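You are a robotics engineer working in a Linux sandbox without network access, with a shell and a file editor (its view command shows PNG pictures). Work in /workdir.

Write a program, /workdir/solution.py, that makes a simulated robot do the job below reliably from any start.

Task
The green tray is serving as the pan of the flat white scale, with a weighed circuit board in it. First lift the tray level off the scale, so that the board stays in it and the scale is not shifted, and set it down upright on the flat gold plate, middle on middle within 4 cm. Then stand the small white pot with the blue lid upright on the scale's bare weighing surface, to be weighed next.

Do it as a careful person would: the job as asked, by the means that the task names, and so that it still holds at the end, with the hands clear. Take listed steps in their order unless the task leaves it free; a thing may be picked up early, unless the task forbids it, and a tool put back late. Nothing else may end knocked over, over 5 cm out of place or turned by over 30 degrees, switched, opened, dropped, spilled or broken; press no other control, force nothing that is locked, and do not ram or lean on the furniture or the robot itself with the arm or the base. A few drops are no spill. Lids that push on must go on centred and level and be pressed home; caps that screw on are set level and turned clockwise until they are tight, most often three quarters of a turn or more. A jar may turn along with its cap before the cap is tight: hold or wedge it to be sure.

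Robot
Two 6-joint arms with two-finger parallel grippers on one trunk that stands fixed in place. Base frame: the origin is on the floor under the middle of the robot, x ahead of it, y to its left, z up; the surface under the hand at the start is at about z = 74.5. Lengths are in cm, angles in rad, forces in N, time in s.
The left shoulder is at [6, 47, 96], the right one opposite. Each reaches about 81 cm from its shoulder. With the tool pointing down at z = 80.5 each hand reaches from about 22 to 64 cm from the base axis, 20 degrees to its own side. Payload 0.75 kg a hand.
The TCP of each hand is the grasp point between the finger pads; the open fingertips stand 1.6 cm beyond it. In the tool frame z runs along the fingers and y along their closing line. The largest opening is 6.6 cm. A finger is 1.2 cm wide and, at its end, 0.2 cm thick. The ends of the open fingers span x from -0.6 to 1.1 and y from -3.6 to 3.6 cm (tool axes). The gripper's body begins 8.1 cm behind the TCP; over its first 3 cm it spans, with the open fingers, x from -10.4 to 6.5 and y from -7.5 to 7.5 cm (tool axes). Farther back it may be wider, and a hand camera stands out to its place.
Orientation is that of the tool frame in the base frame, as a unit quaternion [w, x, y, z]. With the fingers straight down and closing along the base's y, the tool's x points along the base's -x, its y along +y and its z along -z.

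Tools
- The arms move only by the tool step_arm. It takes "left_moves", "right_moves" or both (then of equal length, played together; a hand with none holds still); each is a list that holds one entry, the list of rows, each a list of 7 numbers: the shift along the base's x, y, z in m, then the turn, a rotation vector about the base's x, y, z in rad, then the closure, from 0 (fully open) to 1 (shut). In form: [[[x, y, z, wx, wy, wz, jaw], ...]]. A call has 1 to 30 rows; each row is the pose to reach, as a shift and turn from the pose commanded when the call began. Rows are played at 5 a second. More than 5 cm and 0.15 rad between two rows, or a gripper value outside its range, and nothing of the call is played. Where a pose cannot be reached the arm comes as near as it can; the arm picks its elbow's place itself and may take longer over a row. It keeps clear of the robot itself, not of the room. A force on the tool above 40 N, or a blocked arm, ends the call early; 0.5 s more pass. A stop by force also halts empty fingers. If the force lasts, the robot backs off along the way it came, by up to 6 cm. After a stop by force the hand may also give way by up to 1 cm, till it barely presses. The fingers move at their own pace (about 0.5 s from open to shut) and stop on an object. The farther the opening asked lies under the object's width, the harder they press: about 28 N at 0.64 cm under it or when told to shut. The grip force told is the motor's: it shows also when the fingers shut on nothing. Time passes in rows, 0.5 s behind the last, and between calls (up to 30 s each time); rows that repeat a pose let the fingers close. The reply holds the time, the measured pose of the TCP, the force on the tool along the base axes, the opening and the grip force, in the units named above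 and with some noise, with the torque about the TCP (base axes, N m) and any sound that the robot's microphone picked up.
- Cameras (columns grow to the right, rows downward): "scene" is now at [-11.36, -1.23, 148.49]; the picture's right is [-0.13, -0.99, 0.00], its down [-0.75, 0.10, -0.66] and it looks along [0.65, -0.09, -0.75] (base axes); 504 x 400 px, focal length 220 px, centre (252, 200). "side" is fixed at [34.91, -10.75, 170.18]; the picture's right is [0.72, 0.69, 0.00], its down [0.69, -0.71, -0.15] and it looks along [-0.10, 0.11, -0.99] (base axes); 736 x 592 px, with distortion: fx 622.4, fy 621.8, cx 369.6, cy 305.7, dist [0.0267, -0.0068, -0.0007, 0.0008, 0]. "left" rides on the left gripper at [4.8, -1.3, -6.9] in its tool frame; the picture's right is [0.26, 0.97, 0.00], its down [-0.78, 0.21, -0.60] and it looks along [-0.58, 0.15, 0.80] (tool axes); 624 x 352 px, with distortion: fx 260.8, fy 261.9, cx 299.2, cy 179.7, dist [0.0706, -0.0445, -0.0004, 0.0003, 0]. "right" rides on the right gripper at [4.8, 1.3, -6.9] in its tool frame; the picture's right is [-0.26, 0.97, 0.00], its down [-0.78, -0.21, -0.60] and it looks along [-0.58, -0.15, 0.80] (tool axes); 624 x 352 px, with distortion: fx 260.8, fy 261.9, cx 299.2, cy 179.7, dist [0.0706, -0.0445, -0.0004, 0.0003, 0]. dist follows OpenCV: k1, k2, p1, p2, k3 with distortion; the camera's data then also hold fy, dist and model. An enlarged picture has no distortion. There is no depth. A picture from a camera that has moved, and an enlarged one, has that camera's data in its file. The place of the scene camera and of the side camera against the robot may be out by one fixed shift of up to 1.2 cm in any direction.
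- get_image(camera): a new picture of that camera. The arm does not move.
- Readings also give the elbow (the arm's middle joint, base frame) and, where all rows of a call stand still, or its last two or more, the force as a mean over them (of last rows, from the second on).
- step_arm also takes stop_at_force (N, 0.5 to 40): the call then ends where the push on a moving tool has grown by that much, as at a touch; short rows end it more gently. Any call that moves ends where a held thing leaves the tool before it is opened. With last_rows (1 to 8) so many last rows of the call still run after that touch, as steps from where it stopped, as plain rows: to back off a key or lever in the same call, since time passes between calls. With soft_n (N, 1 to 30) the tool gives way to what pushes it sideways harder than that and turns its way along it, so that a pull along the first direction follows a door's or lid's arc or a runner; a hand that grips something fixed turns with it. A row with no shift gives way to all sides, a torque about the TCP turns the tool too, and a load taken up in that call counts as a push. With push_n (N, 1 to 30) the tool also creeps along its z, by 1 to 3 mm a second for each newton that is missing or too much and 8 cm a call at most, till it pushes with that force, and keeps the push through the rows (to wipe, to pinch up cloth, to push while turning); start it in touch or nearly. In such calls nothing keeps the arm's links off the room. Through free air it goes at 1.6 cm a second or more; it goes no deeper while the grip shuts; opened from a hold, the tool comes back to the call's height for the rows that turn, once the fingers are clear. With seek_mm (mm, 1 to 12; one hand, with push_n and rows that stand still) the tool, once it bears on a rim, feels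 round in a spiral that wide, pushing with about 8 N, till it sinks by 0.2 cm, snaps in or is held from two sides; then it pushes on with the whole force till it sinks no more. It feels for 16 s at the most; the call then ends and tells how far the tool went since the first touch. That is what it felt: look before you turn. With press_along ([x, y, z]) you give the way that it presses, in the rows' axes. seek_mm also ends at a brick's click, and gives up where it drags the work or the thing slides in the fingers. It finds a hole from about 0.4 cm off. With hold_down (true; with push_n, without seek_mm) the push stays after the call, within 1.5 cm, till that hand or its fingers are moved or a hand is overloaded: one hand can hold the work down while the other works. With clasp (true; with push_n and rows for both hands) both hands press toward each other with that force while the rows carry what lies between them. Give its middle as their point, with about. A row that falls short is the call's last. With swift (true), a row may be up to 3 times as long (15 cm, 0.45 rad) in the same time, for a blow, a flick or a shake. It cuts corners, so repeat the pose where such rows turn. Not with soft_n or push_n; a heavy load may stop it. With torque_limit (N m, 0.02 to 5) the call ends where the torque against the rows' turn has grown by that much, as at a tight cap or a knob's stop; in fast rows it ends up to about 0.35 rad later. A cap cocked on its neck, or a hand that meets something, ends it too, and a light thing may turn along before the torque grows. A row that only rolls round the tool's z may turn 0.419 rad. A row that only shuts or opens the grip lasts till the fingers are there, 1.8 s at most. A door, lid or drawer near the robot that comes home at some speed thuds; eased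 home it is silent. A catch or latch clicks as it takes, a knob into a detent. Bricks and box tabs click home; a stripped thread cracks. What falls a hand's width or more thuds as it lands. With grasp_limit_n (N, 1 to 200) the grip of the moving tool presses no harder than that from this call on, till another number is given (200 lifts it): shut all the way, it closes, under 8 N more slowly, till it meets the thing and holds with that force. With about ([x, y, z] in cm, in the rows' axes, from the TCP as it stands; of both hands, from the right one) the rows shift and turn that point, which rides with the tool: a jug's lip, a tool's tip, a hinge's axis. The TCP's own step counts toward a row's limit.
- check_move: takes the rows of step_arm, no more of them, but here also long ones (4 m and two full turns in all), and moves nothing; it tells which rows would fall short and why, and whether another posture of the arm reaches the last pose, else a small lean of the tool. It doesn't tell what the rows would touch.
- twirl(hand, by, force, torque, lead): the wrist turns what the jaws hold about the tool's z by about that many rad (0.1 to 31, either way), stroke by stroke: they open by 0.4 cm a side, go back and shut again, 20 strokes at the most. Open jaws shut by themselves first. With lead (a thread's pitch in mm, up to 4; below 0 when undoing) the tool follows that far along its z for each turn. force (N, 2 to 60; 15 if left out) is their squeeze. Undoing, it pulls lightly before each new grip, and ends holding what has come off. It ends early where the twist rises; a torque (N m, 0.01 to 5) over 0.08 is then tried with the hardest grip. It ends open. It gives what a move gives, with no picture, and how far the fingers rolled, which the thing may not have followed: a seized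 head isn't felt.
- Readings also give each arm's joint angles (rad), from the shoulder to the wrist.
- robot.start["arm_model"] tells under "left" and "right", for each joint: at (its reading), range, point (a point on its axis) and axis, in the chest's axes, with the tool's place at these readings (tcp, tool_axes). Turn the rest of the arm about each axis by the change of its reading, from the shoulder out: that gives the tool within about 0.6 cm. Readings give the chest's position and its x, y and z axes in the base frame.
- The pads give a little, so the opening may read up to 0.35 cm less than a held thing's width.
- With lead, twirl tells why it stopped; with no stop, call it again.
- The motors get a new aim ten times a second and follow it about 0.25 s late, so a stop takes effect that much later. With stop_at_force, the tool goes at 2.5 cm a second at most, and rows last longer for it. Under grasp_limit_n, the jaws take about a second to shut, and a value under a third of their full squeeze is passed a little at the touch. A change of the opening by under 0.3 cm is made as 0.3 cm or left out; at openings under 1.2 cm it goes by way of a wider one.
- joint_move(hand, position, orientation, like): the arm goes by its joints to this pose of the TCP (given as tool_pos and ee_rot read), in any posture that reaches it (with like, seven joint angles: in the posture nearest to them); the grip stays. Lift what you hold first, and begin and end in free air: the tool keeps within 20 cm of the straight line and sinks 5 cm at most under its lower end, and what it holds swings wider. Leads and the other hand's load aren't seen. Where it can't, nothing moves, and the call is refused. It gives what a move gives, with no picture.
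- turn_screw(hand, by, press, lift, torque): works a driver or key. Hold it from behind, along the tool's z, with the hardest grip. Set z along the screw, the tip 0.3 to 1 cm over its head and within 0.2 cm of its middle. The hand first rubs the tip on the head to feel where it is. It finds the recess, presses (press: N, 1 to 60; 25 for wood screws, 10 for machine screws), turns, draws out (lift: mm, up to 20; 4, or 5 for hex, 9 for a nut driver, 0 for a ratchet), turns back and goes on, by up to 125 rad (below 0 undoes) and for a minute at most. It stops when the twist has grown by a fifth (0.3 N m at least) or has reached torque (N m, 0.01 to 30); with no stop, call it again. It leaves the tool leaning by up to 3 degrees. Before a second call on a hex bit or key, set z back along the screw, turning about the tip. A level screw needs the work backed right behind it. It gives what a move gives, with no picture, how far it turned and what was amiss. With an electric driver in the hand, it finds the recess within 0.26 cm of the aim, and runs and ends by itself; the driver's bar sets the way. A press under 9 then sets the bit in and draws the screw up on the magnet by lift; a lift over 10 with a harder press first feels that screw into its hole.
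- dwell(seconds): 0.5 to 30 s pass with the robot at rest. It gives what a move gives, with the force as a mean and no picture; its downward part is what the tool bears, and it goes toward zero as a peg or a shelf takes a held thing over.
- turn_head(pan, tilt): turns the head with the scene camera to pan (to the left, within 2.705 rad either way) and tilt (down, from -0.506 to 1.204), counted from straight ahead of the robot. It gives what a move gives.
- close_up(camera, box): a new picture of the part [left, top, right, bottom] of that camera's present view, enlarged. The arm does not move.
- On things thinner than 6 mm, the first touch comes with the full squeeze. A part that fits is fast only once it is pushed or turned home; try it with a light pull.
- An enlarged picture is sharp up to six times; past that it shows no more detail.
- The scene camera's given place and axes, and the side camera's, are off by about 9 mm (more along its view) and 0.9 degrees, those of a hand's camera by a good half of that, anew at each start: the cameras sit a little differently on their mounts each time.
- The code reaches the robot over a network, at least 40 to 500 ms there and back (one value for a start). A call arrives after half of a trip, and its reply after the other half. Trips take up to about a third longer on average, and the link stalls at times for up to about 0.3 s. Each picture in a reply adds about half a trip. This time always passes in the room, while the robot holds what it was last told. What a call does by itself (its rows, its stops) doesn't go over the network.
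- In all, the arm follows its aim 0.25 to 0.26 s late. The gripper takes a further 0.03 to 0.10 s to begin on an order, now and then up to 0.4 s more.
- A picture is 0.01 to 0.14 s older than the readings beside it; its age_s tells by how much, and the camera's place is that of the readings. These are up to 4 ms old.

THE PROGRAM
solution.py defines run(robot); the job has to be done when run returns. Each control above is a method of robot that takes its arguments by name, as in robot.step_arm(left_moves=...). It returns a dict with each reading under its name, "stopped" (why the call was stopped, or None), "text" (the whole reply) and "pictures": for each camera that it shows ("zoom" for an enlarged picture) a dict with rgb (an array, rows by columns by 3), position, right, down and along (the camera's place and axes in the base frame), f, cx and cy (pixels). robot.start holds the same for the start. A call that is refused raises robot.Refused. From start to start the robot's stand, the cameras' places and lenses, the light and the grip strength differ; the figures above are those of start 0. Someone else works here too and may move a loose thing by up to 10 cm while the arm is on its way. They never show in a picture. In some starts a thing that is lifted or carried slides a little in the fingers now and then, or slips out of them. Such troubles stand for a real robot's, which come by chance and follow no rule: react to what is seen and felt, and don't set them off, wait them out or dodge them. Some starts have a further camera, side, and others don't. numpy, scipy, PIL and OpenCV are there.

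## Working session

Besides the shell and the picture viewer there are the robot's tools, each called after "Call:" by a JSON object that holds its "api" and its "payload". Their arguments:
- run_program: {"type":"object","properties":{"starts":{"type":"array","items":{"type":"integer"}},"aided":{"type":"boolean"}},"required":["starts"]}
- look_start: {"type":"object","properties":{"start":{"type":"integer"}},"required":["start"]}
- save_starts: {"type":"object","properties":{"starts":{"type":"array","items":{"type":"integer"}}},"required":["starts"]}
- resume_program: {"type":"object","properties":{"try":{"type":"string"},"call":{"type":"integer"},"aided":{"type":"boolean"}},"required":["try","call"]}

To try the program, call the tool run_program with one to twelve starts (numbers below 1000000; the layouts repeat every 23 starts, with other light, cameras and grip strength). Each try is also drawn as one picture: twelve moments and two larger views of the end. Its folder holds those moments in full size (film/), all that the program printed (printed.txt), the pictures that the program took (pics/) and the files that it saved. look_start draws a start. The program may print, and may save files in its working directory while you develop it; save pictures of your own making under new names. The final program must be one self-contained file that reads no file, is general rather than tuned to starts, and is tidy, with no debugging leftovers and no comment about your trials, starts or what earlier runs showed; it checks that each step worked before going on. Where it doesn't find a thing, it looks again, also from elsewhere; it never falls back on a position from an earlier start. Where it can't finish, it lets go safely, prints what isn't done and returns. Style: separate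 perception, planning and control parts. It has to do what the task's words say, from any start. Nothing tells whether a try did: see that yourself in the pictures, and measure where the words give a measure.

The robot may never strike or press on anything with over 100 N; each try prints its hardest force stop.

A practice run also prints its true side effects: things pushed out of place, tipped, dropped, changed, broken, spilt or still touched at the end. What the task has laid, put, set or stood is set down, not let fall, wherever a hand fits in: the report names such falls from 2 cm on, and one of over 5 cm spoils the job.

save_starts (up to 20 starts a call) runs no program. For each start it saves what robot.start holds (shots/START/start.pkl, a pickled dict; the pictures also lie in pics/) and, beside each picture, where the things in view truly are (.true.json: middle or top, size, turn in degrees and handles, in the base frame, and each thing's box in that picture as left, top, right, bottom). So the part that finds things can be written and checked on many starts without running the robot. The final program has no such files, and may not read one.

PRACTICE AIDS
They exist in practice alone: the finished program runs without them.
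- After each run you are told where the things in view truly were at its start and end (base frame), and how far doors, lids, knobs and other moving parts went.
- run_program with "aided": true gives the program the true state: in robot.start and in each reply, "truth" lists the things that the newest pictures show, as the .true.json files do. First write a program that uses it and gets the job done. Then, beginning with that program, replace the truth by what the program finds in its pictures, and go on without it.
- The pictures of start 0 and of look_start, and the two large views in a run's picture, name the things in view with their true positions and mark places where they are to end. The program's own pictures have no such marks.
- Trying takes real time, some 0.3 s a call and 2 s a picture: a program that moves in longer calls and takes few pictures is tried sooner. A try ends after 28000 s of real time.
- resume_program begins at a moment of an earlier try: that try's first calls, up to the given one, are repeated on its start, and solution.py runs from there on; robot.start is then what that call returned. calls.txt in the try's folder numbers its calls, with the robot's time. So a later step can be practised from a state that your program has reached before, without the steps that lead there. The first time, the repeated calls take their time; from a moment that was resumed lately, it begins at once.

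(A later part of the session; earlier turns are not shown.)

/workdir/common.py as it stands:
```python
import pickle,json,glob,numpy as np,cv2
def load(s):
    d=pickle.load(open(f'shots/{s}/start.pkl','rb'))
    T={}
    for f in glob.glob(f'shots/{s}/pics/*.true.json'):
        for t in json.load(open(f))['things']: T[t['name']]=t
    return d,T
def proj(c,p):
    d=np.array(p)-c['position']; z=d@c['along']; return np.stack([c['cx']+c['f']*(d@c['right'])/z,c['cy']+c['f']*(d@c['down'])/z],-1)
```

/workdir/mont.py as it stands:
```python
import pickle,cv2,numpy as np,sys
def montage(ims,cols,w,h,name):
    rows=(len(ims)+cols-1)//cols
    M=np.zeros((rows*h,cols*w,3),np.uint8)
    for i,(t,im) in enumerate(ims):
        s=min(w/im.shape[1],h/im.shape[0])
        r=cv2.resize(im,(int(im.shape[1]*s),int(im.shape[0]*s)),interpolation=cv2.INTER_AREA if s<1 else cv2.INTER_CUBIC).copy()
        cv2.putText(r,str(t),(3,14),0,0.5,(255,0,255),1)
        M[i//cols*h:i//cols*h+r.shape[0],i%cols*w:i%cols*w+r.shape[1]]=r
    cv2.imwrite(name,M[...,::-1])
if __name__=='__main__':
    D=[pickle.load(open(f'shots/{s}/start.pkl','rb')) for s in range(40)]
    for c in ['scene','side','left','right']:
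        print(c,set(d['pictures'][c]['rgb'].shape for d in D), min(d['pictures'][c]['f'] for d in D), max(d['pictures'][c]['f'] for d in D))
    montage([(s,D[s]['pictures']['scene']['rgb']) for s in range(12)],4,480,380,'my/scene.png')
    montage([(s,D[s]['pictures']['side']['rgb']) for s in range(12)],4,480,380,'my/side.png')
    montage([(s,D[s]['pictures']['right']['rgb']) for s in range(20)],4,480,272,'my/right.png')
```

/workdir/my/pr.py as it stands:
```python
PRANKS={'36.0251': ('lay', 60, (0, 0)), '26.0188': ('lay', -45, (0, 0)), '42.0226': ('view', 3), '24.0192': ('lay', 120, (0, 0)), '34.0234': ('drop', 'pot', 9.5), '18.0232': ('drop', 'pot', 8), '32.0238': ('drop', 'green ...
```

```bash
cd /workdir && cat src/c_find.py src/d_plan.py
```

```text
# ----------------------------------------------------------------------------------------
# Perception: finding the things
# ----------------------------------------------------------------------------------------

MAP_CELL = 0.5
UPRIGHT_TILT = 0.12


def likely_poses(view, shape, count=5):
    """Level poses at which a map of the bench shows a patch of the shape's colour and size."""
    x, y = np.meshgrid(np.arange(8, 76, MAP_CELL), np.arange(-66, 66, MAP_CELL), indexing="ij")
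    z = BENCH_Z + (shape.points[:, 2].min() + shape.height) / 2
    bench = np.dstack([x, y, np.full_like(x, z)])
    patch = np.float32(view.colour_at(shape.colour, bench))
    hopeful = np.maximum(patch, np.float32(0.25 * view.colour_at(cover, bench)))
    size = shape.size + 0.4 * np.ptp(shape.points[:, 2])  # seen aslant, the sides show too
    half = int((np.linalg.norm(size) / 2 + 4) / MAP_CELL)
    cells = MAP_CELL * np.dstack(np.mgrid[-half:half + 1, -half:half + 1])
    yaws, scores = np.radians(np.arange(-90, 90, 7.5)), []
    for yaw in yaws:
        beyond = (np.abs(cells @ level_pose(0, yaw)[:2, :2]) - size / 2).max(axis=2)
        core, band = np.float32(beyond < 0), np.float32((beyond > 0) & (beyond < 3))
        shown, hoped = (cv2.filter2D(layer, -1, core / core.sum()) for layer in (patch, hopeful))
        scores.append(np.minimum(hoped, 2 * shown) - cv2.filter2D(patch, -1, band / band.sum()))
    score, best_yaw = np.max(scores, axis=0), yaws[np.argmax(scores, axis=0)]
    poses = []
    while len(poses) < count and score.max() > 0.1:
        at = np.unravel_index(np.argmax(score), score.shape)
        poses.append(level_pose([x[at], y[at], BENCH_Z], best_yaw[at]))
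        score[np.hypot(x - x[at], y - y[at]) < 0.6 * size.max() + 3] = 0
    return poses


def fit_anew(view, shape, rough):
    """The fit of a thing of which no more is known than roughly where it is."""
    fits = [best_fit(fit_outline(view, shape, guess, doubt) for doubt in (FREE, WIDE))
            for guess in (rough, rough @ level_pose(0, np.pi / 2))]
    fit = max(fits, key=lambda each: each.support - tilt_of(each.pose))
    if shape is SCALE:
        ways = fit.pose, fit.pose @ level_pose(0, np.pi)
        buttons = [view.colour_at(darkness, transform(way, TARE_BUTTON)).sum() for way in ways]
        fit.pose = ways[np.argmax(buttons)]
    if shape is POT:
        if fit.support < SURE_SUPPORT or tilt_of(fit.pose) > UPRIGHT_TILT:
            tipped = fit_tipped_pot(view, transform(fit.pose, LID_MIDDLE))
            fit = tipped if tipped.matched > SURE_SUPPORT else fit
        tilt = tilt_of(fit.pose)
        lean = (np.arctan2(fit.pose[1, 2], fit.pose[0, 2]), tilt) if tilt > UPRIGHT_TILT else (0, 0)
        fit.pose = leaning_pose(fit.pose[:3, 3], *lean)
    return fit


def fit_tipped_pot(view, lid):
    """Tries every way to lean or lie; the lid's outline alone leaves open where the body is."""
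    ways = product(np.radians(range(0, 360, 30)), (0.4, LYING_TILT))
    fits = [fit_outline(view, POT, leaning_pose(lid, *way) @ make_pose(-LID_MIDDLE), FREE)
            for way in ways]
    return max(fits, key=lambda fit: fit.support + 0.5 * body_shows(view, fit.pose))


def body_shows(view, pot):
    """How plainly, from 0 to 1, an edge runs round the place of the pot's body."""
    points, pixels, normals = outline_in(view, POT_BODY, pot)
    if len(points) < 12:
        return 0.0
    lines = pixels[:, None] + np.arange(-5, 6)[:, None] * normals[:, None]
    rgb = uniform_filter1d(view.rgb_at(lines), 9, axis=0, mode="wrap")
    contrast = np.abs(rgb[:, 3:] - rgb[:, :-3]).max(axis=(1, 2))
    return np.mean(ramp(contrast, 4, 16) * (points[:, 2] < 2.5))


class Eyes:
    """Measures things with a camera on the head or in the room.

    All poses are as this camera has them; the arms are put right against it.
    """

    def __init__(self, robot):
        self.robot = robot
        self.viewpoints = [("scene", robot.start["head pan, tilt"]),
                           ("scene", (0.5, 1.0)), ("scene", (-0.5, 1.0))]
        if "side" in robot.start["pictures"]:
            self.viewpoints.append(("side", None))
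        self.overview = View(robot.start["pictures"]["scene"])
        self.sightings = {}

    @property
    def camera(self):
        return self.viewpoints[0][0]

    def change_viewpoint(self):
        self.viewpoints.append(self.viewpoints.pop(0))
        if self.camera == "scene":
            pan, tilt = self.viewpoints[0][1]
            self.robot.turn_head(pan=float(pan), tilt=float(tilt))
        self.sightings.clear()
        self.look_round()

    def look_round(self):
        self.overview = View(self.robot.get_image(camera=self.camera)["pictures"][self.camera])

    def look_closely(self, shape, pose, margin=3.0):
        """An enlarged picture of the place where a thing is thought to be."""
        around = ring(*(shape.size + 2 * margin), margin, 0)
        around = np.vstack([around, around + shape.height * UP])
        pixels = self.overview.project(transform(pose, around))[0]
        size = self.overview.size
        extent = size * np.clip(np.max(np.ptp(pixels, axis=0) / size), 1 / 6, 1)
        corner = np.clip((pixels.min(axis=0) + pixels.max(axis=0) - extent) / 2, 0, size - extent)
        box = [int(edge) for edge in (*corner, *(corner + extent))]
        return View(self.robot.close_up(camera=self.camera, box=box)["pictures"]["zoom"])

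    def measure(self, shape, guess, doubt):
        return fit_outline(self.look_closely(shape, guess), shape, guess, doubt)

    def find(self, shape):
        """The pose of a thing anywhere on the bench, or None."""
        self.look_round()
        rough = [fit_outline(self.overview, shape, pose, ROUGH)
                 for pose in likely_poses(self.overview, shape)]
        rough.sort(key=lambda fit: -fit.matched)
        return pose_if_good(best_fit(
            fit_anew(self.look_closely(shape, fit.pose), shape, fit.pose) for fit in rough))

    def find_flat(self, shape):
        """The pose of a thing that stays flat on the bench and may be half hidden, or None."""
        pose = None
        if shape in self.sightings:
            pose = pose_if_good(self.measure(shape, self.sightings[shape], FLAT))
        if pose is None:
            pose = self.find(shape)
        if pose is not None:
            self.sightings[shape] = pose
        return pose

    def is_gone(self, shape, pose):
        """Whether it is plain to see that a thing is not at a pose."""
        fit = self.measure(shape, pose, FLAT)
        return fit.matched + fit.hidden < GOOD_SUPPORT or flat_distance(fit.pose, pose) > 1.5

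    def sees_board_in(self, tray):
        """The board is as green as the tray, but the parts on it are not."""
        floor = [[x, y, 1.0] for x, y in product(np.arange(-6, 6.1, 0.3), repeat=2)]
        green = self.look_closely(TRAY, tray).colour_at(greenness, transform(tray, floor))
        return np.mean(green < 0.5) > 0.01


# ----------------------------------------------------------------------------------------
# Planning
# ----------------------------------------------------------------------------------------

SIDES = ("left", "right")
FINGERS_DOWN = make_pose(turn=[0, np.pi, 0])
HAND_CORNERS = np.array([*product((-10.4, 6.5), (-7.5, 7.5), [-8.1]), (6.4, 0, -5.6)])
WIDE_OPEN = 6.6
WALL_SLOPE = 0.1
POT_YAWS = np.radians(range(0, 360, 15))


def tray_grips():
    """Tool poses, in the tray's frame, that pinch the middle of a wall."""
    for quarter, flip, lean in product(range(4), (0, np.pi), (0, 0.2, -0.2, 0.4, -0.4)):
        wall = make_pose([0, 0.33 - TRAY.size[1 - quarter % 2] / 2, 3.5], [WALL_SLOPE, 0, 0])
        yield level_pose(0, quarter * np.pi / 2) @ wall @ leaning_pose(0, flip, lean) @ FINGERS_DOWN


def pot_grips():
    """Tool poses, in the pot's frame, across its lid: from above, or from the side if it lies."""
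    ways = [*product(POT_YAWS, (0, 0.25, -0.25)),
            *product((0, np.pi), (0.9, 1.1, 1.3, 1.5, -0.9, -1.1, -1.3, -1.5))]
    for way in ways:
        yield leaning_pose(LID_MIDDLE, *way) @ FINGERS_DOWN @ make_pose([-0.2, 0, -0.55])


@dataclass
class Step:
    """One thing to be set on another, and how it is to be handled."""
    thing: Shape
    base: Shape
    places: list  # poses, in the base's frame, at which the thing may be let go
    grips: list
    look_from: tuple  # where the hand's camera has a good view, in the gripping tool's axes
    overlap: float  # how far the fingers reach down the thing
    opening: float
    squeeze: float
    held_width: tuple

    def __str__(self):
        return f"setting the {self.thing.name} on the {self.base.name}"


TRAY_STEP = Step(
    TRAY, PLATE, [level_pose(PLATE.height * UP, quarter * np.pi / 2) for quarter in range(4)],
    list(tray_grips()), look_from=(5, 0, -14), overlap=3.1, opening=3.4, squeeze=200,
    held_width=(0.1, 0.9))
POT_STEP = Step(  # a pot that is held from the side may be let go leaning: it rights itself
    POT, SCALE, [leaning_pose(PAN_MIDDLE, *way) for way in product(POT_YAWS, (0, 0.4))],
    list(pot_grips()), look_from=(4, 0, -10), overlap=1.95, opening=WIDE_OPEN, squeeze=18,
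    held_width=(3.6, 5.6))
STEPS = [TRAY_STEP, POT_STEP]


@dataclass
class Plan:
    side: str
    grip: np.ndarray
    place: np.ndarray


class Reach:
    """What one arm can do with ease."""

    def __init__(self, start, side):
        model = start["arm_model"][side]
        shoulder, elbow, wrist = (np.array(model["point"][joint]) for joint in (1, 3, 5))
        self.shoulder = shoulder + start["chest position"]
        self.arm_length = np.linalg.norm(elbow - shoulder) + np.linalg.norm(wrist - elbow)
        self.hand_length = np.linalg.norm(model["tcp"] - wrist)

    def to_wrist(self, tool):
        return transform(tool, -self.hand_length * UP) - self.shoulder

    def spare(self, tool):
        """How much farther the wrist could get from the shoulder."""
        return self.arm_length - np.linalg.norm(self.to_wrist(tool))

    def strain(self, tool, bench_z):
        """Grows as the hand is turned, leans, comes near the bench or stretches the arm."""
        upright = tool @ FINGERS_DOWN
        outward = self.to_wrist(tool)
        twist = yaw_of(upright) - np.arctan2(outward[1], outward[0])
        height = transform(tool, HAND_CORNERS)[:, 2].min() - bench_z
        return (0.7 * angle_between(tool, FINGERS_DOWN) + tilt_of(upright) ** 2
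                + 0.1 * max(0, 9 - self.spare(tool)) ** 2 + 0.3 * max(0, 4.5 - height) ** 2
                + 20 * (np.cos(twist) < -0.9))


def plan_transfer(reaches, step, thing, base, failed):
    """The arm, the grip and the place that strain least; grips that failed there come last."""
    def taking(side, grip):
        tool = thing @ grip
        repeats = sum(flat_distance(tool, other) < 2 and angle_between(tool, other) < 0.5
                      for other in failed)
        return 1.5 * repeats + max(reaches[side].strain(pose, base[2, 3])
                                   for pose in (tool, tool @ make_pose(step.look_from)))

    def cost(plan):
        goal = base @ plan.place
        setting = reaches[plan.side].strain(goal @ plan.grip, base[2, 3]) + 3 * tilt_of(plan.place)
        return taking(plan.side, plan.grip) + angle_between(thing, goal) + setting

    plans = [Plan(side, grip, place) for side in SIDES
             for grip in sorted(step.grips, key=lambda grip: taking(side, grip))[:8]
             for place in step.places]
    plans = [plan for plan in plans if all(reaches[plan.side].spare(pose @ plan.grip) > 0
                                           for pose in (thing, base @ plan.place))]
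    if not plans:
        raise Trouble(f"no arm reaches both the {step.thing.name} and the {step.base.name}")
    return min(plans, key=cost)


def is_in_place(step, thing, base):
    on_base, middle = inverse(base) @ thing, step.places[0]
    return (flat_distance(on_base, middle) < 2.5 and abs(on_base[2, 3] - middle[2, 3]) < 2.0
            and tilt_of(on_base) < 0.1)


def overhangs(step, thing, base):
    """Whether a thing that is put down where it is would tip off the edge of its base."""
    beyond = np.max(np.abs((inverse(base) @ thing)[:2, 3]) - step.base.size / 2)
    return step.base.height > 1 and -1.5 < beyond < step.thing.size.max() / 2 + 0.5


def parking_pose(side):
    return shifted(FINGERS_DOWN, [30, 34 if side == "left" else -34, BENCH_Z + 24])
```

```bash
cd /workdir && cat src/e_arm.py
```

```text
# ----------------------------------------------------------------------------------------
# Control: one arm
# ----------------------------------------------------------------------------------------

ROW_TIME = 0.2
MAX_ROWS = 30
FAST, STEADY, SLOW = 14.0, 7.0, 4.0  # cm a second
TRAVEL_Z = BENCH_Z + 15
TOUCH_FORCE, BLOCKED_FORCE = 10.0, 20.0


class Arm:
    """An arm whose readings are put right by what its own camera sees."""

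    def __init__(self, robot, side):
        self.robot, self.side = robot, side
        self.reading = robot.start
        self.opening = WIDE_OPEN
        self.error = np.zeros(3), np.zeros(3)
        self.mount = inverse(self.read_pose) @ camera_pose(robot.start["pictures"][side])
        self.mount_known = False

    @property
    def read_pose(self):
        w, x, y, z = self.reading[f"{self.side}_ee_rot"]
        return make_pose(self.reading[f"{self.side}_tool_pos"],
                         Rotation.from_quat([x, y, z, w]).as_rotvec())

    @property
    def pose(self):
        return stepped(self.read_pose, *self.error)

    @property
    def width(self):
        return self.reading[f"{self.side}_width"]

    @property
    def upward_force(self):
        return self.reading[f"{self.side}_force"][2]

    def move_by(self, shift=(0, 0, 0), turn=(0, 0, 0), speed=FAST, rest=1, **options):
        """A straight move that starts and ends softly."""
        count = max(np.linalg.norm(shift) / (speed * ROW_TIME), np.linalg.norm(turn) / 0.09, 1)
        shares = np.linspace(0, 1, int(np.ceil(count)) + 1)
        shares = np.r_[shares ** 2 * (3 - 2 * shares), np.ones(rest)]
        for first in range(1, len(shares), MAX_ROWS):
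            part = shares[first:first + MAX_ROWS] - shares[first - 1]
            rows = np.c_[np.outer(part, np.r_[np.divide(shift, 100), turn]),
                         np.full(len(part), 1 - self.opening / WIDE_OPEN)]
            self.reading = self.robot.step_arm(**{f"{self.side}_moves": [rows.tolist()]}, **options)
            if self.reading["stopped"]:
                raise Trouble(self.reading["stopped"].split(";")[0])

    def move_to(self, target, speed=FAST, within=np.inf):
        """Goes to a pose, making up for what the soft joints fall short; gives the miss."""
        for _ in range(3):
            self.move_by(*difference(self.pose, target), speed)
            miss = np.linalg.norm(difference(self.pose, target)[0])
            if miss < within or self.upward_force > BLOCKED_FORCE:
                break
        return miss

    def set_opening(self, opening, **options):
        self.opening = opening
        self.move_by(rest=2, **options)

    def park(self):
        """Goes up, and aside to where the hand hides none of the things."""
        if self.pose[2, 3] < TRAVEL_Z - 3:
            self.move_to(shifted(self.pose, (TRAVEL_Z - self.pose[2, 3]) * UP), within=3)
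        self.opening = WIDE_OPEN
        shift, turn = difference(self.pose, parking_pose(self.side))
        if np.linalg.norm(shift) > 5 or np.linalg.norm(turn) > 0.3:
            self.move_to(parking_pose(self.side), within=4)

    def look(self):
        """The view of the hand's camera, placed by where it sees the fingertips."""
        picture = self.robot.get_image(camera=self.side)["pictures"][self.side]
        if not self.mount_known and self.width > WIDE_OPEN - 0.1:
            fit = fit_outline(View(picture, self.mount), Fingertips(), np.eye(4), MOUNT)
            if fit.matched > GOOD_SUPPORT:
                self.mount, self.mount_known = inverse(fit.pose) @ self.mount, True
        return View(picture, self.pose @ self.mount)

    def correct(self, seen, known):
        """Takes note that a thing which the hand sees at one pose is known to be at another."""
        self.error = difference(self.read_pose, known @ inverse(seen) @ self.pose)


# ----------------------------------------------------------------------------------------
# Control: taking a thing, carrying it and setting it down
# ----------------------------------------------------------------------------------------

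CLEARANCE = 1.4  # under a carried thing


class Transfer:
    """One attempt at a step. When a check fails, it puts the thing down and raises Trouble."""

    def __init__(self, eyes, arm, step, plan, thing, base):
        self.eyes, self.arm, self.step, self.plan = eyes, arm, step, plan
        self.shape, self.thing, self.base = step.thing, thing, base
        self.in_hand, self.goal = inverse(plan.grip), base @ plan.place
        self.floor = max(self.shape.lowest(thing), base[2, 3] + SCALE.height)  # top of the way

    @property
    def held(self):
        return self.arm.pose @ self.in_hand

    def run(self):
        try:
            self.approach()
            self.take()
            self.lift()
            self.carry()
            self.set_down()
        except (Trouble, self.arm.robot.Refused):
            with suppress(Trouble):
                self.put_down_here()
            raise
        finally:
            self.release()

    def fail(self, what):
        raise Trouble(f"the {self.shape.name} {what}")

    def observe(self, guess):
        """The thing's pose, or None. The hand hides the pot from all but its own camera."""
        view = self.arm.look() if self.shape is POT else self.eyes.look_closely(self.shape, guess)
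        return pose_if_good(best_fit(fit_outline(view, self.shape, shifted(guess, -drop * UP), FREE)
                                     for drop in (0, 1, 2)))

    def align(self, doubt, shifts):
        """Puts the arm right against the thing, which the hand looks for at several shifts."""
        view = self.arm.look()
        fit = best_fit(fit_outline(view, self.shape, shifted(self.thing, shift), doubt)
                       for shift in shifts)
        if fit.support < 0.5:
            self.fail("is not to be seen from the hand")
        if self.shape is POT:  # so small a thing tells where the hand is, but not how it is turned
            self.arm.correct(*(make_pose(transform(pose, LID_MIDDLE))
                               for pose in (fit.pose, self.thing)))
        else:
            self.arm.correct(fit.pose, self.thing)

    def check_unmoved(self):
        seen = self.observe(self.thing)
        if seen is None or flat_distance(seen, self.thing) > 1.5:
            self.fail("is no longer where it was")

    def check_hold(self):
        thinnest, thickest = self.step.held_width
        seen = self.observe(self.held)
        if seen is None or not thinnest < self.arm.width < thickest:
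            self.fail("is not in the fingers")
        self.in_hand = inverse(self.arm.pose) @ seen

    def approach(self):
        arm, step, tool = self.arm, self.step, self.thing @ self.plan.grip
        arm.move_to(tool @ make_pose(step.look_from), within=4)
        if self.eyes.is_gone(self.shape, self.thing):
            self.fail("is no longer where it was")
        self.align(WIDE, [np.zeros(3), *(3 * np.eye(3)), *(-3 * np.eye(3))])
        arm.opening = step.opening
        arm.move_to(tool @ make_pose(-(step.overlap + 1.5) * UP), within=0.8)
        self.check_unmoved()
        with suppress(Trouble):  # from so near, the fingers may hide too much of it
            self.align(FREE if self.shape is POT else FINE, [np.zeros(3)])
        if arm.move_to(tool, SLOW, within=0.35) > 1.1:
            self.fail("did not get between the fingers")
        self.check_unmoved()

    def take(self):
        self.arm.set_opening(0, grasp_limit_n=self.step.squeeze)
        self.check_hold()

    def stride(self, length, angle, height, speed):
        """Moves the thing so far toward its goal, its underside at a height, and looks at it."""
        shift, turn = difference(self.held, self.goal)
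        pose = stepped(self.held, limited(shift * (1 - UP), length), limited(turn, angle))
        pose = shifted(pose, (height - self.shape.lowest(pose)) * UP)
        self.arm.move_to(pose @ inverse(self.in_hand), speed)
        self.check_hold()

    def check_grip_depth(self):
        if (self.in_hand @ self.plan.grip)[2, 3] > 0.55 * self.step.overlap:
            self.fail("has slid too far in the fingers")

    def lift(self):
        for _ in range(6):
            self.check_grip_depth()
            self.stride(0, 0.06, self.floor + CLEARANCE + 0.2, SLOW)
            if self.shape.lowest(self.held) > self.floor + CLEARANCE - 0.5:
                return
        self.fail("does not come up")

    def follow_base(self):
        """Keeps the goal on the base, which someone may have moved."""
        base = self.eyes.find_flat(self.step.base)
        if base is not None:
            self.base = base
            self.goal = min((base @ place for place in self.step.places),
                            key=lambda goal: angle_between(goal, self.goal))

    def is_over_goal(self):
        shift, turn = difference(self.held, self.goal)
        return np.linalg.norm(shift[:2]) < 1.2 and np.linalg.norm(turn) < 0.2

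    def carry(self):
        for length in [2.5] + [6.5] * 12:
            self.follow_base()
            if self.is_over_goal():
                return
            self.check_grip_depth()
            self.stride(length, 0.07 * length, self.floor + CLEARANCE, STEADY)
        self.fail(f"does not get over the {self.step.base.name}")

    def set_down(self):
        self.floor = self.goal[2, 3]
        for _ in range(3):
            if self.shape.lowest(self.held) > self.floor + 1.2:
                self.stride(2, 0.2, self.floor + 0.7, SLOW)
        self.lower()

    def lower(self):
        """Goes down in short steps until the thing bears on something."""
        for _ in range(24):
            before, gap = self.arm.pose[2, 3], self.shape.lowest(self.held) - self.floor
            self.arm.move_by(-np.clip(gap - 0.6, 0.4, 2) * UP, speed=SLOW)
            stalled = before - self.arm.pose[2, 3] < 0.15
            if stalled and self.arm.upward_force > (TOUCH_FORCE if gap < 1 else BLOCKED_FORCE):
                self.arm.move_by(0.7 * UP, speed=SLOW)  # unloads the soft joints; the hand stays
                return
        self.fail("does not touch down")

    def put_down_here(self):
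        if self.arm.opening > 0:
            return
        self.arm.set_opening(0)
        if self.arm.width > self.step.held_width[0]:
            if overhangs(self.step, self.held, self.base):
                self.stride(5, 0, self.floor + CLEARANCE, STEADY)
            self.lower()

    def release(self):
        if self.arm.opening == 0:
            self.arm.set_opening(self.step.opening)
        if self.arm.pose[2, 3] < TRAVEL_Z - 3:
            clear = self.arm.pose @ make_pose(-(self.step.overlap + 4.5) * UP)
            self.arm.move_to(clear, STEADY, within=3)


# ----------------------------------------------------------------------------------------
# Control: the job
# ----------------------------------------------------------------------------------------

ATTEMPTS = 10


class Job:
    """Looks at the bench, works on the first step that is not done, and looks again."""

    def __init__(self, robot):
        self.robot = robot
        self.eyes = Eyes(robot)
        self.arms = {side: Arm(robot, side) for side in SIDES}
        self.reaches = {side: Reach(robot.start, side) for side in SIDES}
        self.undone = list(STEPS)
        self.failed_grips = []

    def locate(self, step):
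        """The poses of a step's thing and base, from the first viewpoint that shows both."""
        for _ in range(len(self.eyes.viewpoints)):
            thing, base = self.eyes.find(step.thing), self.eyes.find_flat(step.base)
            if thing is not None and base is not None:
                return thing, base
            self.eyes.change_viewpoint()
        raise Trouble(f"the {(step.thing if thing is None else step.base).name} is not to be seen")

    def survey(self):
        """With both hands clear: the first step that is not done and its poses, or None."""
        for arm in self.arms.values():
            arm.park()
        for number, step in enumerate(STEPS):
            self.undone = STEPS[number:]
            thing, base = self.locate(step)
            if not is_in_place(step, thing, base):
                return step, thing, base
            if step is TRAY_STEP and not self.eyes.sees_board_in(thing):
                print("The circuit board is not to be seen in the tray.")
        self.undone = []
        return None

    def attempt(self, step, thing, base):
        plan = plan_transfer(self.reaches, step, thing, base, self.failed_grips)
        self.failed_grips.append(thing @ plan.grip)
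        Transfer(self.eyes, self.arms[plan.side], step, plan, thing, base).run()
        self.failed_grips.clear()

    def run(self):
        for attempts_left in range(ATTEMPTS, -1, -1):
            try:
                work = self.survey()
                if work is None or not attempts_left:
                    return
                self.attempt(*work)
            except (Trouble, self.robot.Refused) as trouble:
                print(f"Looking again: {trouble}.")


def run(robot):
    job = Job(robot)
    job.run()
    for step in job.undone:
        print(f"Not done: {step}.")
    if not job.undone:
        print("Done: the tray is on the gold plate and the pot stands on the scale.")
```

```bash
cd /workdir && cat tr.sh && ls runs/013_start38 && cat runs/013_start38/printed.txt | head -20 && grep -n "passed its limit" runs/013_start38/trace.txt | cut -c1-300
```

```text
#!/bin/sh
# tr.sh run from to : compact trace
sed -n "$2,$3p" runs/$1/trace.txt | grep -v "${4:-fit gold\|fit scale\|close_up  TRUE}" | sed 's/fit //; s/green //; s/  */ /g; s/\[ /[/g; s/ \]/]/g; s/-0\. /0 /g; s/\. / /g; s/\.\]/]/g' | cut -c1-190
calls.txt
film
film.png
log.pkl
pics
printed.txt
solution.py
trace.txt
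PRANK drop ['pot', 8]
Looking again: the pot is not in the fingers.
Looking again: stopped in row 6 (left hand): the force on the tool passed its limit at 58 N (the readings are from after the stop).
Done: the tray is on the gold plate and the pot stands on the scale.
215: 99.7 l by [  0.4  -2.2 -13.7] [-1.  0. -0.] -> [32.9, 21.46, 76.51] [-28.5  27.7  85.9] F[ 4. -3. -2.] w6.57 g0.0 stopped in row 6 (left hand): the force on the tool passed its limit at 58 N (the readings are from after the stop); the commanded pose is now the measured one stopped in row 6 (lef
217:Looking again: stopped in row 6 (left hand): the force on the tool passed its limit at 58 N (the readings are from after the stop).
```

```bash
cd /workdir && cat src/dbg.py src/prank.py mkprank.py
```

```text
import pickle as _pk, time as _tm
np.set_printoptions(precision=2,suppress=True,linewidth=200)
_LOG=[];_TR={}
def fmt(p): return f"{p[:3,3].round(2)} r{np.degrees(Rotation.from_matrix(p[:3,:3]).as_rotvec()).round(1)}"
class _Spy:
    def __init__(s,r): s._r=r; s.start=r.start; s.Refused=r.Refused
    def __getattr__(s,n):
        f=getattr(s._r,n)
        def g(**k):
            r=f(**k); t=''
            for x in r.get('truth') or []:
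                if x['name'] in('green parts tray','parcel desiccant pot','parts scale','build plate'):
                    v=f"{x['centre']} y{x['yaw']:.0f} t{x['tilt']} z{x['foot_top_z'][0]}"
                    if _TR.get(x['name'])!=v: t+=f" TRUE {x['name'].split()[-1]} {v}"; _TR[x['name']]=v
            if n=='step_arm':
                h='left' if 'left_moves' in k else 'right'; m=np.array(k[h+'_moves'][0][-1]); q=r[h+'_ee_rot']
                w=np.degrees((Rotation.from_quat([*q[1:],q[0]])*Rotation.from_quat([0,1,0,0]).inv()).as_rotvec())
                print(f"{r['clock']:5.1f} {h[0]} by {(m[:3]*100).round(1)} {np.degrees(m[3:6]).round(0)} -> {r[h+'_tool_pos']} {w.round(1)} F{np.round(r[h+'_force'])} w{r[h+'_width']} g{r[h+'_finger_force']}",*[f'{a}={b}' for a,b in k.items() if 'moves' not in a],r['stopped'] or '',*[f'{x}:{r[x]}' for x in r if x not in s.start and 'allow' not in x and 'stops so' not in x and 'mean' not in x],t)
            elif t or n not in('get_image','close_up'): print('     ',n,t)
            if r.get('pictures'): _LOG.append((n,k,r))
            return r
        return g
_fo=fit_outline
def fit_outline(view,shape,guess,*a,**k):
    f=_fo(view,shape,guess,*a,**k)
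    if view.focal[0]>400 or view.dist.any(): print(f"        fit {getattr(shape,'name','fingers')} {'hand' if view.dist.any() else 'zoom'} #{len(_LOG)-1} {fmt(f.pose)} s{f.support:.2f} h{f.hidden:.2f}")
    return f
_run=run
def run(robot):
    import io,contextlib
    buf=io.StringIO()
    try:
        with contextlib.redirect_stdout(buf): _run(_Spy(robot))
    finally:
        open('trace.txt','w').write(buf.getvalue()); print(*[l for l in buf.getvalue().splitlines() if l[:1].isupper()],sep='\n')
        if SAVE: _pk.dump(_LOG,open('log.pkl','wb'))
SAVE=True


def _lay(job,pot,heading,offset,lean=0.55,turn=1.1):
    base=shifted(pot,[0,0,-1.8])
    h=(heading+np.pi/2)%np.pi-np.pi/2; sg=1 if np.cos(h-heading)>0 else -1
    grip=leaning_pose(LID_MIDDLE,h,-sg*lean)@FINGERS_DOWN@make_pose([-0.2,0,-0.55])
    t=Transfer(job.eyes,job.arms['left'],POT_STEP,Plan('left',grip,leaning_pose([*offset,1.8],h,sg*turn)),pot,base)
    t.approach(); t.take(); t.lift()
    t.check_hold=lambda:None
    for _ in range(3): t.stride(6,0.5,t.floor+1.5,STEADY)
    t.set_down(); t.release(); print('PRANK laid')
_real=_run
def _run(spy):
    name,*a=PRANKS.get(str(round(spy.start['left_tool_pos'][0]+spy.start['right_tool_pos'][1],0))+str(round(float(spy.start['pictures']['scene']['f']))),('none',))
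    print('PRANK',name,a)
    if name in('lay','layon'):
        att=Job.attempt; done=[]
        def a3(s,step,thing,base):
            if step is POT_STEP and not done:
                done.append(1)
                if name=='layon':
                    att(s,step,thing,base); s.arms['left'].park(); thing=s.eyes.find(POT)
                _lay(s,thing,np.radians(a[0]),*a[1:])
            else: att(s,step,thing,base)
        Job.attempt=a3
    if name=='view':
        init=Eyes.__init__
        def i2(s,r):
            init(s,r)
            for _ in range(a[0]): s.change_viewpoint()
        Eyes.__init__=i2
    if name=='moved':
        att=Job.attempt; seen={}
        def a2(s,step,thing,base):
            n=seen[step.thing.name]=seen.get(step.thing.name,0)+1
            if n==1: thing=shifted(thing,[*a[0],0])
            if n==2: base=s.eyes.sightings[step.base]=shifted(base,[*a[1],0])
            att(s,step,thing,base)
        Job.attempt=a2
    if name=='drop':
        carry=Transfer.carry; done=[]
        def c2(s):
            if s.shape.name==a[0] and not done:
                done.append(1); s.stride(2.5,0,s.floor+CLEARANCE,STEADY); s.stride(a[1]-2.5,0,s.floor+CLEARANCE,STEADY)
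                s.arm.set_opening(s.arm.width+0.5); s.arm.move_by(4*UP); s.arm.set_opening(0); s.check_hold()
            carry(s)
        Transfer.carry=c2
    _real(spy)
import sys,os
from common import load
P={}
for a in sys.argv[1:]:
    s,p=a.split('=');d,_=load(int(s))
    P[str(round(d['left_tool_pos'][0]+d['right_tool_pos'][1],0))+str(round(float(d['pictures']['scene']['f'])))]=eval(p)
assert len(P)==len(sys.argv)-1
open('my/pr.py','w').write(f"PRANKS={P!r}\n")
os.system('./mk.sh src/dbg.py src/prank.py my/pr.py')
```

```bash
cd /workdir && ./tr.sh 013_start38 165 290 | cut -c1-230
```

```text
 pot zoom #49 [51.43 -65.48 75.27] r[-17.6 19.5 88.3] s0.23 h0.13
 pot zoom #49 [51.27 -68.02 79.58] r[-73.2 74.6 65.2] s0.31 h0.00
 pot zoom #49 [51.72 -65.02 74.25] r[-24.7 11.6 118.4] s0.17 h0.00
 pot zoom #49 [53.33 -67.13 78.84] r[-99 57.5 83.9] s0.20 h0.14
 pot zoom #49 [52.49 -64.95 73.72] r[-28.9 9.7 147.8] s0.21 h0.00
 pot zoom #49 [55.01 -65.77 79.35] r[-116.8 29.6 106.3] s0.24 h0.12
 pot zoom #49 [52.73 -63.56 74.23] r[32.1 1.2 -177.1] s0.23 h0.13
 pot zoom #49 [55.52 -64.17 79.25] r[-142.8 -0.5 109.3] s0.32 h0.07
 pot zoom #49 [52.65 -62.82 74.42] r[26.9 11.3 -146.9] s0.19 h0.14
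 pot zoom #49 [55.18 -61.36 78.94] r[121.8 32.2 -100.3] s0.24 h0.00
 pot zoom #49 [52.08 -62.45 74.55] r[18.5 24.4 -115.9] s0.33 h0.14
 pot zoom #49 [53.92 -59.52 78.88] r[98 57.6 -83.9] s0.19 h0.00
 pot zoom #49 [51.51 -62.15 75.1] r[21.4 30.1 -86.1] s0.46 h0.11
 pot zoom #49 [51.21 -59.73 79.07] r[67.8 73.6 -64.6] s0.35 h0.00
 pot zoom #49 [51.2 -62.12 75.16] r[23.9 24.4 -60] s0.43 h0.11
 pot zoom #49 [48.86 -59.81 78.65] r[48.6 86.2 -44.6] s0.29 h0.08
 pot zoom #49 [50.3 -63.29 74.15] r[9 20.4 -30.1] s0.25 h0.00
 pot zoom #49 [47.34 -61.53 78.3] r[27.6 93.9 -25.6] s0.31 h0.00
 pot zoom #50 [33.46 16.95 74.45] r[4.5 4.8 -38] s0.33 h0.04
 pot zoom #50 [33.43 16.85 74.58] r[4.1 3.2 -38.3] s0.30 h0.01
 pot zoom #50 [33.46 16.95 74.45] r[6.7 0.2 51.9] s0.33 h0.04
 pot zoom #50 [33.43 16.85 74.58] r[5.3 -0.6 51.7] s0.30 h0.01
 pot zoom #50 [31.91 16.46 75.64] r[3.2 15.9 -0.2] s0.31 h0.03
 pot zoom #50 [29.55 16.48 78.95] r[-1.8 93.1 0.9] s0.30 h0.00
 pot zoom #50 [32.08 15.78 75.14] r[-5.8 20.6 28.4] s0.23 h0.02
 pot zoom #50 [29.9 15.03 79.21] r[-19.6 96.7 15.7] s0.28 h0.03
 pot zoom #50 [32.68 15.52 74.86] r[-9.8 22.5 59] s0.25 h0.03
 pot zoom #50 [32.16 12.89 79.33] r[-59.3 90.3 49.9] s0.54 h0.01
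 pot zoom #50 [33.93 14.95 74.61] r[-17.2 18.7 88.1] s0.19 h0.04
 pot zoom #50 [34.66 13.44 77.8] r[-76.5 75.4 65.4] s0.98 h0.03
 pot zoom #50 [34.63 14.96 74.86] r[-28.9 12.5 118.1] s0.19 h0.02
 pot zoom #50 [36.09 13.24 79.46] r[-101 55 87.3] s0.25 h0.02
 pot zoom #50 [35.42 15.5 74.83] r[-38 8.9 146] s0.25 h0.03
 pot zoom #50 [37.04 14.51 79.16] r[-115.7 27.3 110.3] s0.22 h0.02
 pot zoom #50 [34.92 16.83 74.88] r[-34.4 -3 176] s0.23 h0.01
 pot zoom #50 [38.15 16.69 79.24] r[137.3 1.1 -115.3] s0.33 h0.01
 pot zoom #50 [35.02 17.38 74.47] r[27.4 8 -147.2] s0.28 h0.02
 pot zoom #50 [36.92 18.58 79.22] r[116.6 30.1 -105.3] s0.25 h0.02
 pot zoom #50 [34.59 17.4 74.56] r[19 5.5 -120.4] s0.28 h0.04
 pot zoom #50 [35.89 20.01 79.2] r[97.2 53.8 -88.7] s0.18 h0.03
 pot zoom #50 [33.79 17.39 74.44] r[8.4 9.1 -89.5] s0.32 h0.08
 pot zoom #50 [33.78 21.96 78.41] r[72.1 78.3 -59.7] s0.49 h0.00
 pot zoom #50 [32.94 17.52 74.5] r[4.9 17.8 -58.2] s0.27 h0.05
 pot zoom #50 [31.79 21.69 78.68] r[52.7 82.5 -50.2] s0.53 h0.04
 pot zoom #50 [32.4 16.98 74.98] r[2.6 18.9 -28.7] s0.31 h0.02
 pot zoom #50 [29.79 18.98 79.08] r[22.8 94.4 -19.6] s0.24 h0.05
 97.0 l by [4.4 -12.8 -11.8] [-27 29 87] -> [32.81, 23.52, 89.05] [-27.5 26.7 88] F[2 1 7] w6.57 g0.0 
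 pot zoom #52 [34.66 13.44 77.8] r[-76.5 75.4 65.4] s0.98 h0.05
 pot hand #53 [35.26 11.88 72.46] r[-78.8 74.8 66.7] s0.87 h0.00
 99.7 l by [0.4 -2.2 -13.7] [-1 0 -0] -> [32.9, 21.46, 76.51] [-28.5 27.7 85.9] F[4 -3 -2] w6.57 g0.0 stopped in row 6 (left hand): the force on the tool passed its limit at 58 N (the readin
101.6 l by [0 3.8 5.2] [0 0 0] -> [32.95, 25.25, 81.2] [-27.7 27.7 86.7] F[9 -7 -10] w6.57 g0.2 TRUE pot [33.3, 17.9, 77.0] y12 t97 z73.1
Looking again: stopped in row 6 (left hand): the force on the tool passed its limit at 58 N (the readings are from after the stop).
103.0 l by [0 0 3.4] [0 0 0] -> [32.48, 25.48, 84.22] [-27 28 86.9] F[-2 -1 -10] w6.57 g0.0 
107.7 l by [-3.8 9.7 9.3] [27 -28 -87] -> [29.57, 34.8, 94.29] [-1.3 2.2 -0.2] F[12 -5 -2] w6.57 g0.0 
 tray zoom #55 [37.05 -19.78 72] r[-3.2 0.7 -90.6] s0.84 h0.00
 tray zoom #55 [37.08 -19.8 71.96] r[-3.1 0.7 -90.6] s0.84 h0.00
 tray zoom #55 [35.33 -18.29 74.52] r[-0.5 0 0.3] s1.00 h0.00
 pot zoom #59 [51.9 -64.48 73.12] r[1.7 3.4 -99.6] s0.24 h0.00
 pot zoom #59 [51.93 -64.55 73.15] r[1.1 1.6 -99.5] s0.22 h0.00
 pot zoom #59 [51.9 -64.48 73.12] r[3.2 1.1 -9.6] s0.24 h0.00
 pot zoom #59 [51.93 -64.55 73.15] r[1.7 0.3 -9.5] s0.22 h0.00
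 pot zoom #59 [50.14 -65.19 73.51] r[-3.9 32.6 0.6] s0.34 h0.11
 pot zoom #59 [47.7 -64.84 77.7] r[-2.8 98.4 2.3] s0.36 h0.00
 pot zoom #59 [50.81 -65.81 73.21] r[-2.3 29.6 28.2] s0.29 h0.12
 pot zoom #59 [48.65 -66.38 77.84] r[-24.7 93.3 22.5] s0.21 h0.00
 pot zoom #59 [51.57 -66.5 73.72] r[-10.8 25.6 58.2] s0.28 h0.13
 pot zoom #59 [50.92 -67.58 78.27] r[-51.8 93.3 40.7] s0.23 h0.00
 pot zoom #59 [52.52 -66.69 74.05] r[-17.4 19.7 88.3] s0.24 h0.10
 pot zoom #59 [52.33 -69.08 78.39] r[-72.8 74.4 65.6] s0.33 h0.00
 pot zoom #59 [52.93 -66.11 73.07] r[-24.8 10 118.5] s0.17 h0.00
 pot zoom #59 [54.36 -68.22 77.68] r[-98.8 57.7 84.2] s0.24 h0.12
 pot zoom #59 [53.4 -66 72.68] r[-27.9 10.4 144.9] s0.27 h0.00
 pot zoom #59 [56.16 -67.05 78.14] r[-118.8 31 104.7] s0.24 h0.09
 pot zoom #59 [53.61 -64.54 73.26] r[32 0 -177] s0.23 h0.12
 pot zoom #59 [56.69 -65.3 77.91] r[142.2 2.4 -109] s0.30 h0.00
 pot zoom #59 [53.64 -63.88 73.3] r[26.9 11 -146.8] s0.20 h0.13
 pot zoom #59 [56.23 -62.38 77.88] r[122 31.9 -100.8] s0.25 h0.00
 pot zoom #59 [52.99 -63.41 73.58] r[18.2 25.6 -115.7] s0.34 h0.13
 pot zoom #59 [54.88 -60.56 77.8] r[98 57.8 -83.9] s0.19 h0.00
 pot zoom #59 [52.48 -63.19 74] r[20.9 29 -86.2] s0.45 h0.11
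 pot zoom #59 [52.09 -60.6 78.13] r[68.3 72.5 -64.6] s0.33 h0.00
 pot zoom #59 [52.21 -63.16 74.07] r[23.8 24.1 -59.9] s0.42 h0.11
 pot zoom #59 [49.81 -60.82 77.6] r[48.5 86.2 -44.4] s0.29 h0.06
 pot zoom #59 [51.11 -63.97 73.41] r[9.8 20.1 -31.2] s0.28 h0.00
 pot zoom #59 [48.43 -62.54 77.2] r[28.4 93.7 -25.4] s0.33 h0.00
 pot zoom #60 [68.2 -43.58 74.85] r[3.3 3.5 3.6] s0.53 h0.00
 pot zoom #60 [68.48 -43.76 74.65] r[2.5 2.9 3.8] s0.54 h0.00
 pot zoom #60 [68.2 -43.58 74.85] r[5.4 0.2 93.5] s0.53 h0.00
 pot zoom #60 [68.48 -43.76 74.65] r[4.2 0.3 93.8] s0.54 h0.00
 pot zoom #60 [65.97 -43.12 76.41] r[-2.9 15.4 0.4] s0.54 h0.00
 pot zoom #60 [64.52 -43.44 78.85] r[1.9 95.5 -2.4] s0.32 h0.03
 pot zoom #60 [66.76 -43.59 75.78] r[-0.5 14.6 29.3] s0.54 h0.00
 pot zoom #60 [65.45 -45.56 79.5] r[-23.9 94.1 21.8] s0.31 h0.00
 pot zoom #60 [68.19 -44.44 74.66] r[-0.2 12.9 58.7] s0.55 h0.00
 pot zoom #60 [66.42 -47.55 79.12] r[-50.7 88 43.7] s0.30 h0.14
 pot zoom #60 [68.73 -45.11 74.49] r[-10.2 13.8 88.6] s0.36 h0.03
 pot zoom #60 [68.33 -48.01 79.13] r[-72.8 70.2 69.3] s0.33 h0.03
 pot zoom #60 [69.45 -44.91 74.56] r[-19.9 8.3 120.1] s0.45 h0.09
 pot zoom #60 [70.94 -47.33 79.47] r[-98.1 55.1 86.1] s0.34 h0.00
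 pot zoom #60 [69.88 -44.51 74.7] r[-29.5 6.1 147.8] s0.47 h0.15
 pot zoom #60 [72.85 -46.25 79.31] r[-129.4 33.9 93.3] s0.54 h0.00
 pot zoom #60 [69.7 -44.28 74.71] r[-28.3 10.9 176.1] s0.46 h0.13
 pot zoom #60 [72.69 -43.62 78.92] r[132.5 2.5 -118.7] s0.38 h0.12
 pot zoom #60 [70.14 -42.9 75] r[30.1 10.4 -147.2] s0.26 h0.04
 pot zoom #60 [71.71 -41.62 79.52] r[113.7 32.2 -105.8] s0.24 h0.03
 pot zoom #60 [69.17 -43.12 74.24] r[8.1 14.6 -118.3] s0.51 h0.00
 pot zoom #60 [69.91 -41.12 78.92] r[93.4 56.6 -85] s0.53 h0.09
 pot zoom #60 [67.63 -42.4 75.29] r[7.9 14.4 -88.7] s0.52 h0.00
 pot zoom #60 [68.61 -40.15 79.4] r[80.3 76.3 -65.1] s0.61 h0.02
 pot zoom #60 [66.3 -41.76 76.24] r[9.4 13.9 -59] s0.52 h0.00
 pot zoom #60 [67.15 -40.4 79.36] r[57.1 93.2 -45.4] s0.64 h0.03
 pot zoom #60 [66.17 -42.22 76.35] r[6.3 8.9 -30.7] s0.52 h0.00
 pot zoom #60 [64.85 -41.67 79.01] r[25.4 93.8 -23] s0.53 h0.00
 pot zoom #61 [50.76 -63.31 74.33] r[3.2 1.8 -23.1] s0.23 h0.02
 pot zoom #61 [50.77 -63.36 74.4] r[1.6 0.7 -23.6] s0.20 h0.05
 pot zoom #61 [50.76 -63.31 74.33] r[3.7 -1 66.8] s0.23 h0.02
 pot zoom #61 [50.77 -63.36 74.4] r[1.7 -0.7 66.4] s0.20 h0.05
 pot zoom #61 [49.14 -64.08 74.71] r[-3.8 31.4 0.7] s0.33 h0.13
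 pot zoom #61 [46.44 -63.68 78.94] r[-2.9 98.3 2.4] s0.36 h0.00
 pot zoom #61 [49.62 -64.51 74.6] r[-3 29.1 28.7] s0.26 h0.13
 pot zoom #61 [47.47 -65.28 78.99] r[-24.6 93.2 22.4] s0.20 h0.00
 pot zoom #61 [50.55 -65.31 75] r[-11.8 23.9 58.7] s0.26 h0.15
 pot zoom #61 [49.83 -66.55 79.47] r[-51.9 91.9 42.4] s0.24 h0.00
 pot zoom #61 [51.4 -65.5 75.2] r[-16.6 19.7 88.2] s0.24 h0.14
```

View /workdir/runs/013_start38/film.png

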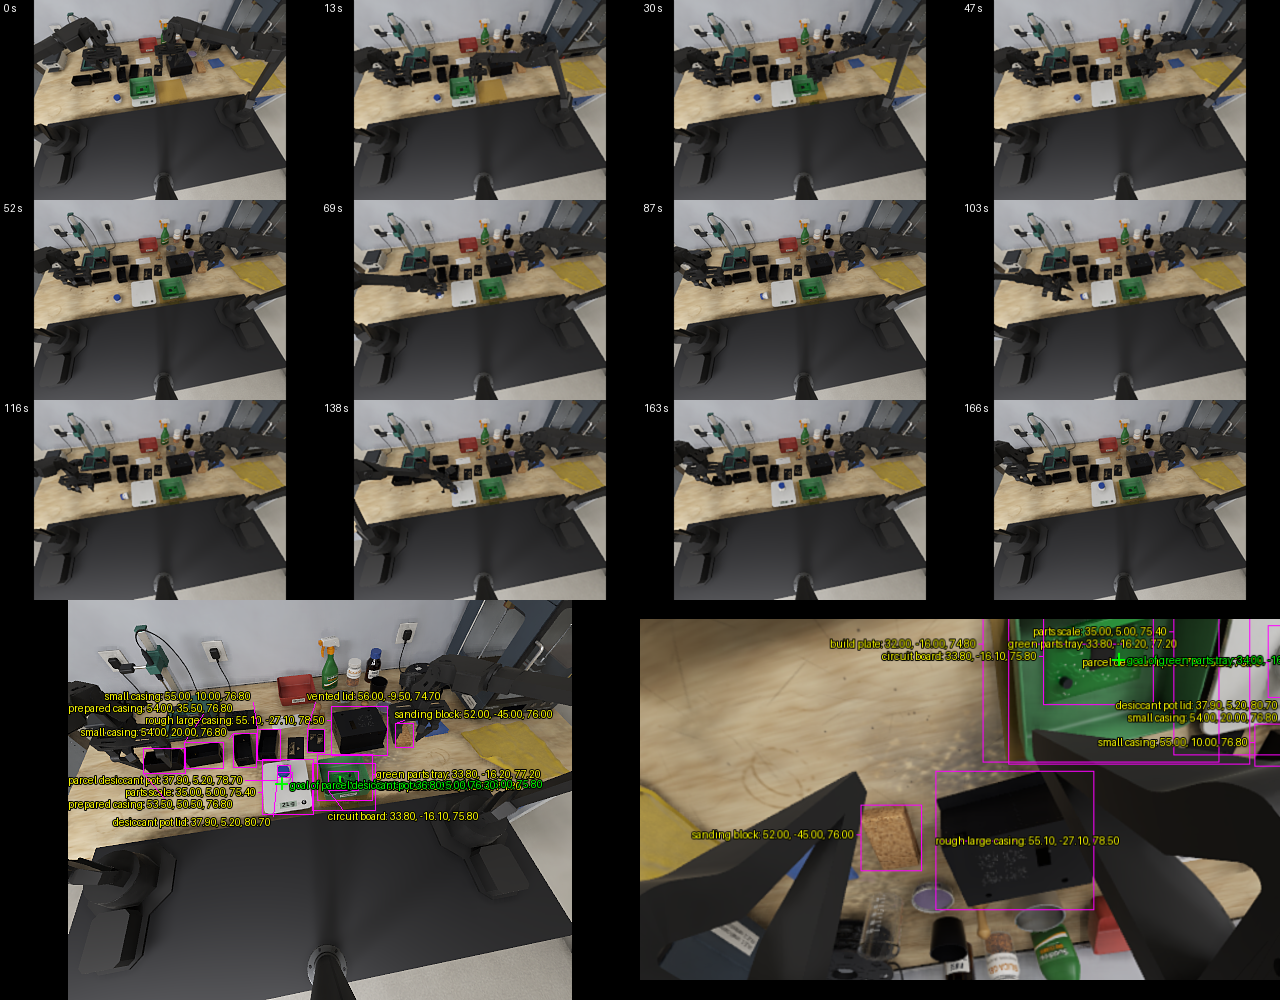

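```bash
cd /workdir && cat lg.py my/draw.py; python3 lg.py my/o1.png 2 013_start38:52,53; python3 - <<'E'
import re,glob,numpy as np
# differences between the head's and the hand's first fit
for name in ('pot','green tray'):
    D=[]
    for f in sorted(glob.glob('runs/0[01]*_start*/trace.txt')):
        if int(f[5:8])<7: continue
        L=open(f).read().splitlines()
        for i,l in enumerate(L[1:],1):
            if f'fit {name} hand' in l:
                j=i-1
                if 'fingers' in L[j] or 'get_image' in L[j]: j-=1
                if 'fingers' in L[j] or 'get_image' in L[j]: j-=1
                if f'fit {name} zoom' in L[j]:
                    g=lambda s:np.array(re.search(r'#\d+ \[([^\]]*)\]',s).group(1).split(),float)
                    s=float(re.search(r' s([\d.]+)',l).group(1))
                    if s>0.8: D.append((f[5:16],*(g(l)-g(L[j])),s))
    A=np.array([d[1:] for d in D])
    print(name,len(A),'mean',A.mean(0).round(2),'sd',A.std(0).round(2),'min',A.min(0).round(2),'max',A.max(0).round(2))
    for d in D:
        if np.linalg.norm(d[1:4])>3.6: print('  ',d[0],np.round(d[1:],2))
E
```

```text
import sys,pickle,cv2,numpy as np
from mont import montage
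def pics(run):
    L=pickle.load(open(f'runs/{run}/log.pkl','rb'))
    return [list(r['pictures'].values())[0] for n,k,r in L]
if __name__=='__main__':
    ims=[]
    for a in sys.argv[3:]:
        run,idx=a.split(':'); P=pics(run)
        for i in idx.split(','): ims.append((f'{run}#{i}',np.asarray(P[int(i)]['rgb'])))
    cols=int(sys.argv[2])
    w=max(i.shape[1] for _,i in ims);h=max(i.shape[0] for _,i in ims)
    s=min(1,1900/(cols*w))
    montage(ims,cols,int(w*s),int(h*s),sys.argv[1])
import sys; sys.path.insert(0,'.')
from solution import *
from lg import pics
np.set_printoptions(precision=2,suppress=True,linewidth=200)
def fmt(p): return f"{p[:3,3].round(2)} r{np.degrees(Rotation.from_matrix(p[:3,:3]).as_rotvec()).round(1)}"
def draw(pic,shape,poses,k=2,layer=False):
    v=View(pic); im=np.asarray(pic['rgb']).copy()
    if layer: im=np.uint8(255*v.layer(shape.colour))[...,None].repeat(3,2)
    im=cv2.resize(im,None,fx=k,fy=k,interpolation=cv2.INTER_CUBIC)
    for pose,c in zip(poses,[(255,0,0),(0,0,255),(255,0,255)]):
        _,px,_=outline_in(v,shape,pose)
        for p in px: cv2.circle(im,tuple(int(round(a)) for a in (p+.5)*k-.5),1,c,-1)
    return im
def save(name,ims): cv2.imwrite(name,np.hstack(ims)[...,::-1])
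pot 72 mean [ 0.02  0.12 -0.31  0.99] sd [0.96 1.11 1.25 0.03] min [-2.17 -2.24 -7.    0.87] max [2.85 2.96 1.4  1.  ]
   012_start27 [ 2.85 -0.36 -7.    1.  ]
   013_start38 [-2.17  2.9   0.2   1.  ]
   013_start38 [ 0.6  -1.56 -5.34  0.87]
green tray 97 mean [ 0.11  0.11 -0.12  0.97] sd [0.78 0.87 0.79 0.05] min [-2.37 -2.92 -2.71  0.81] max [2.53 3.05 1.72 1.  ]
```

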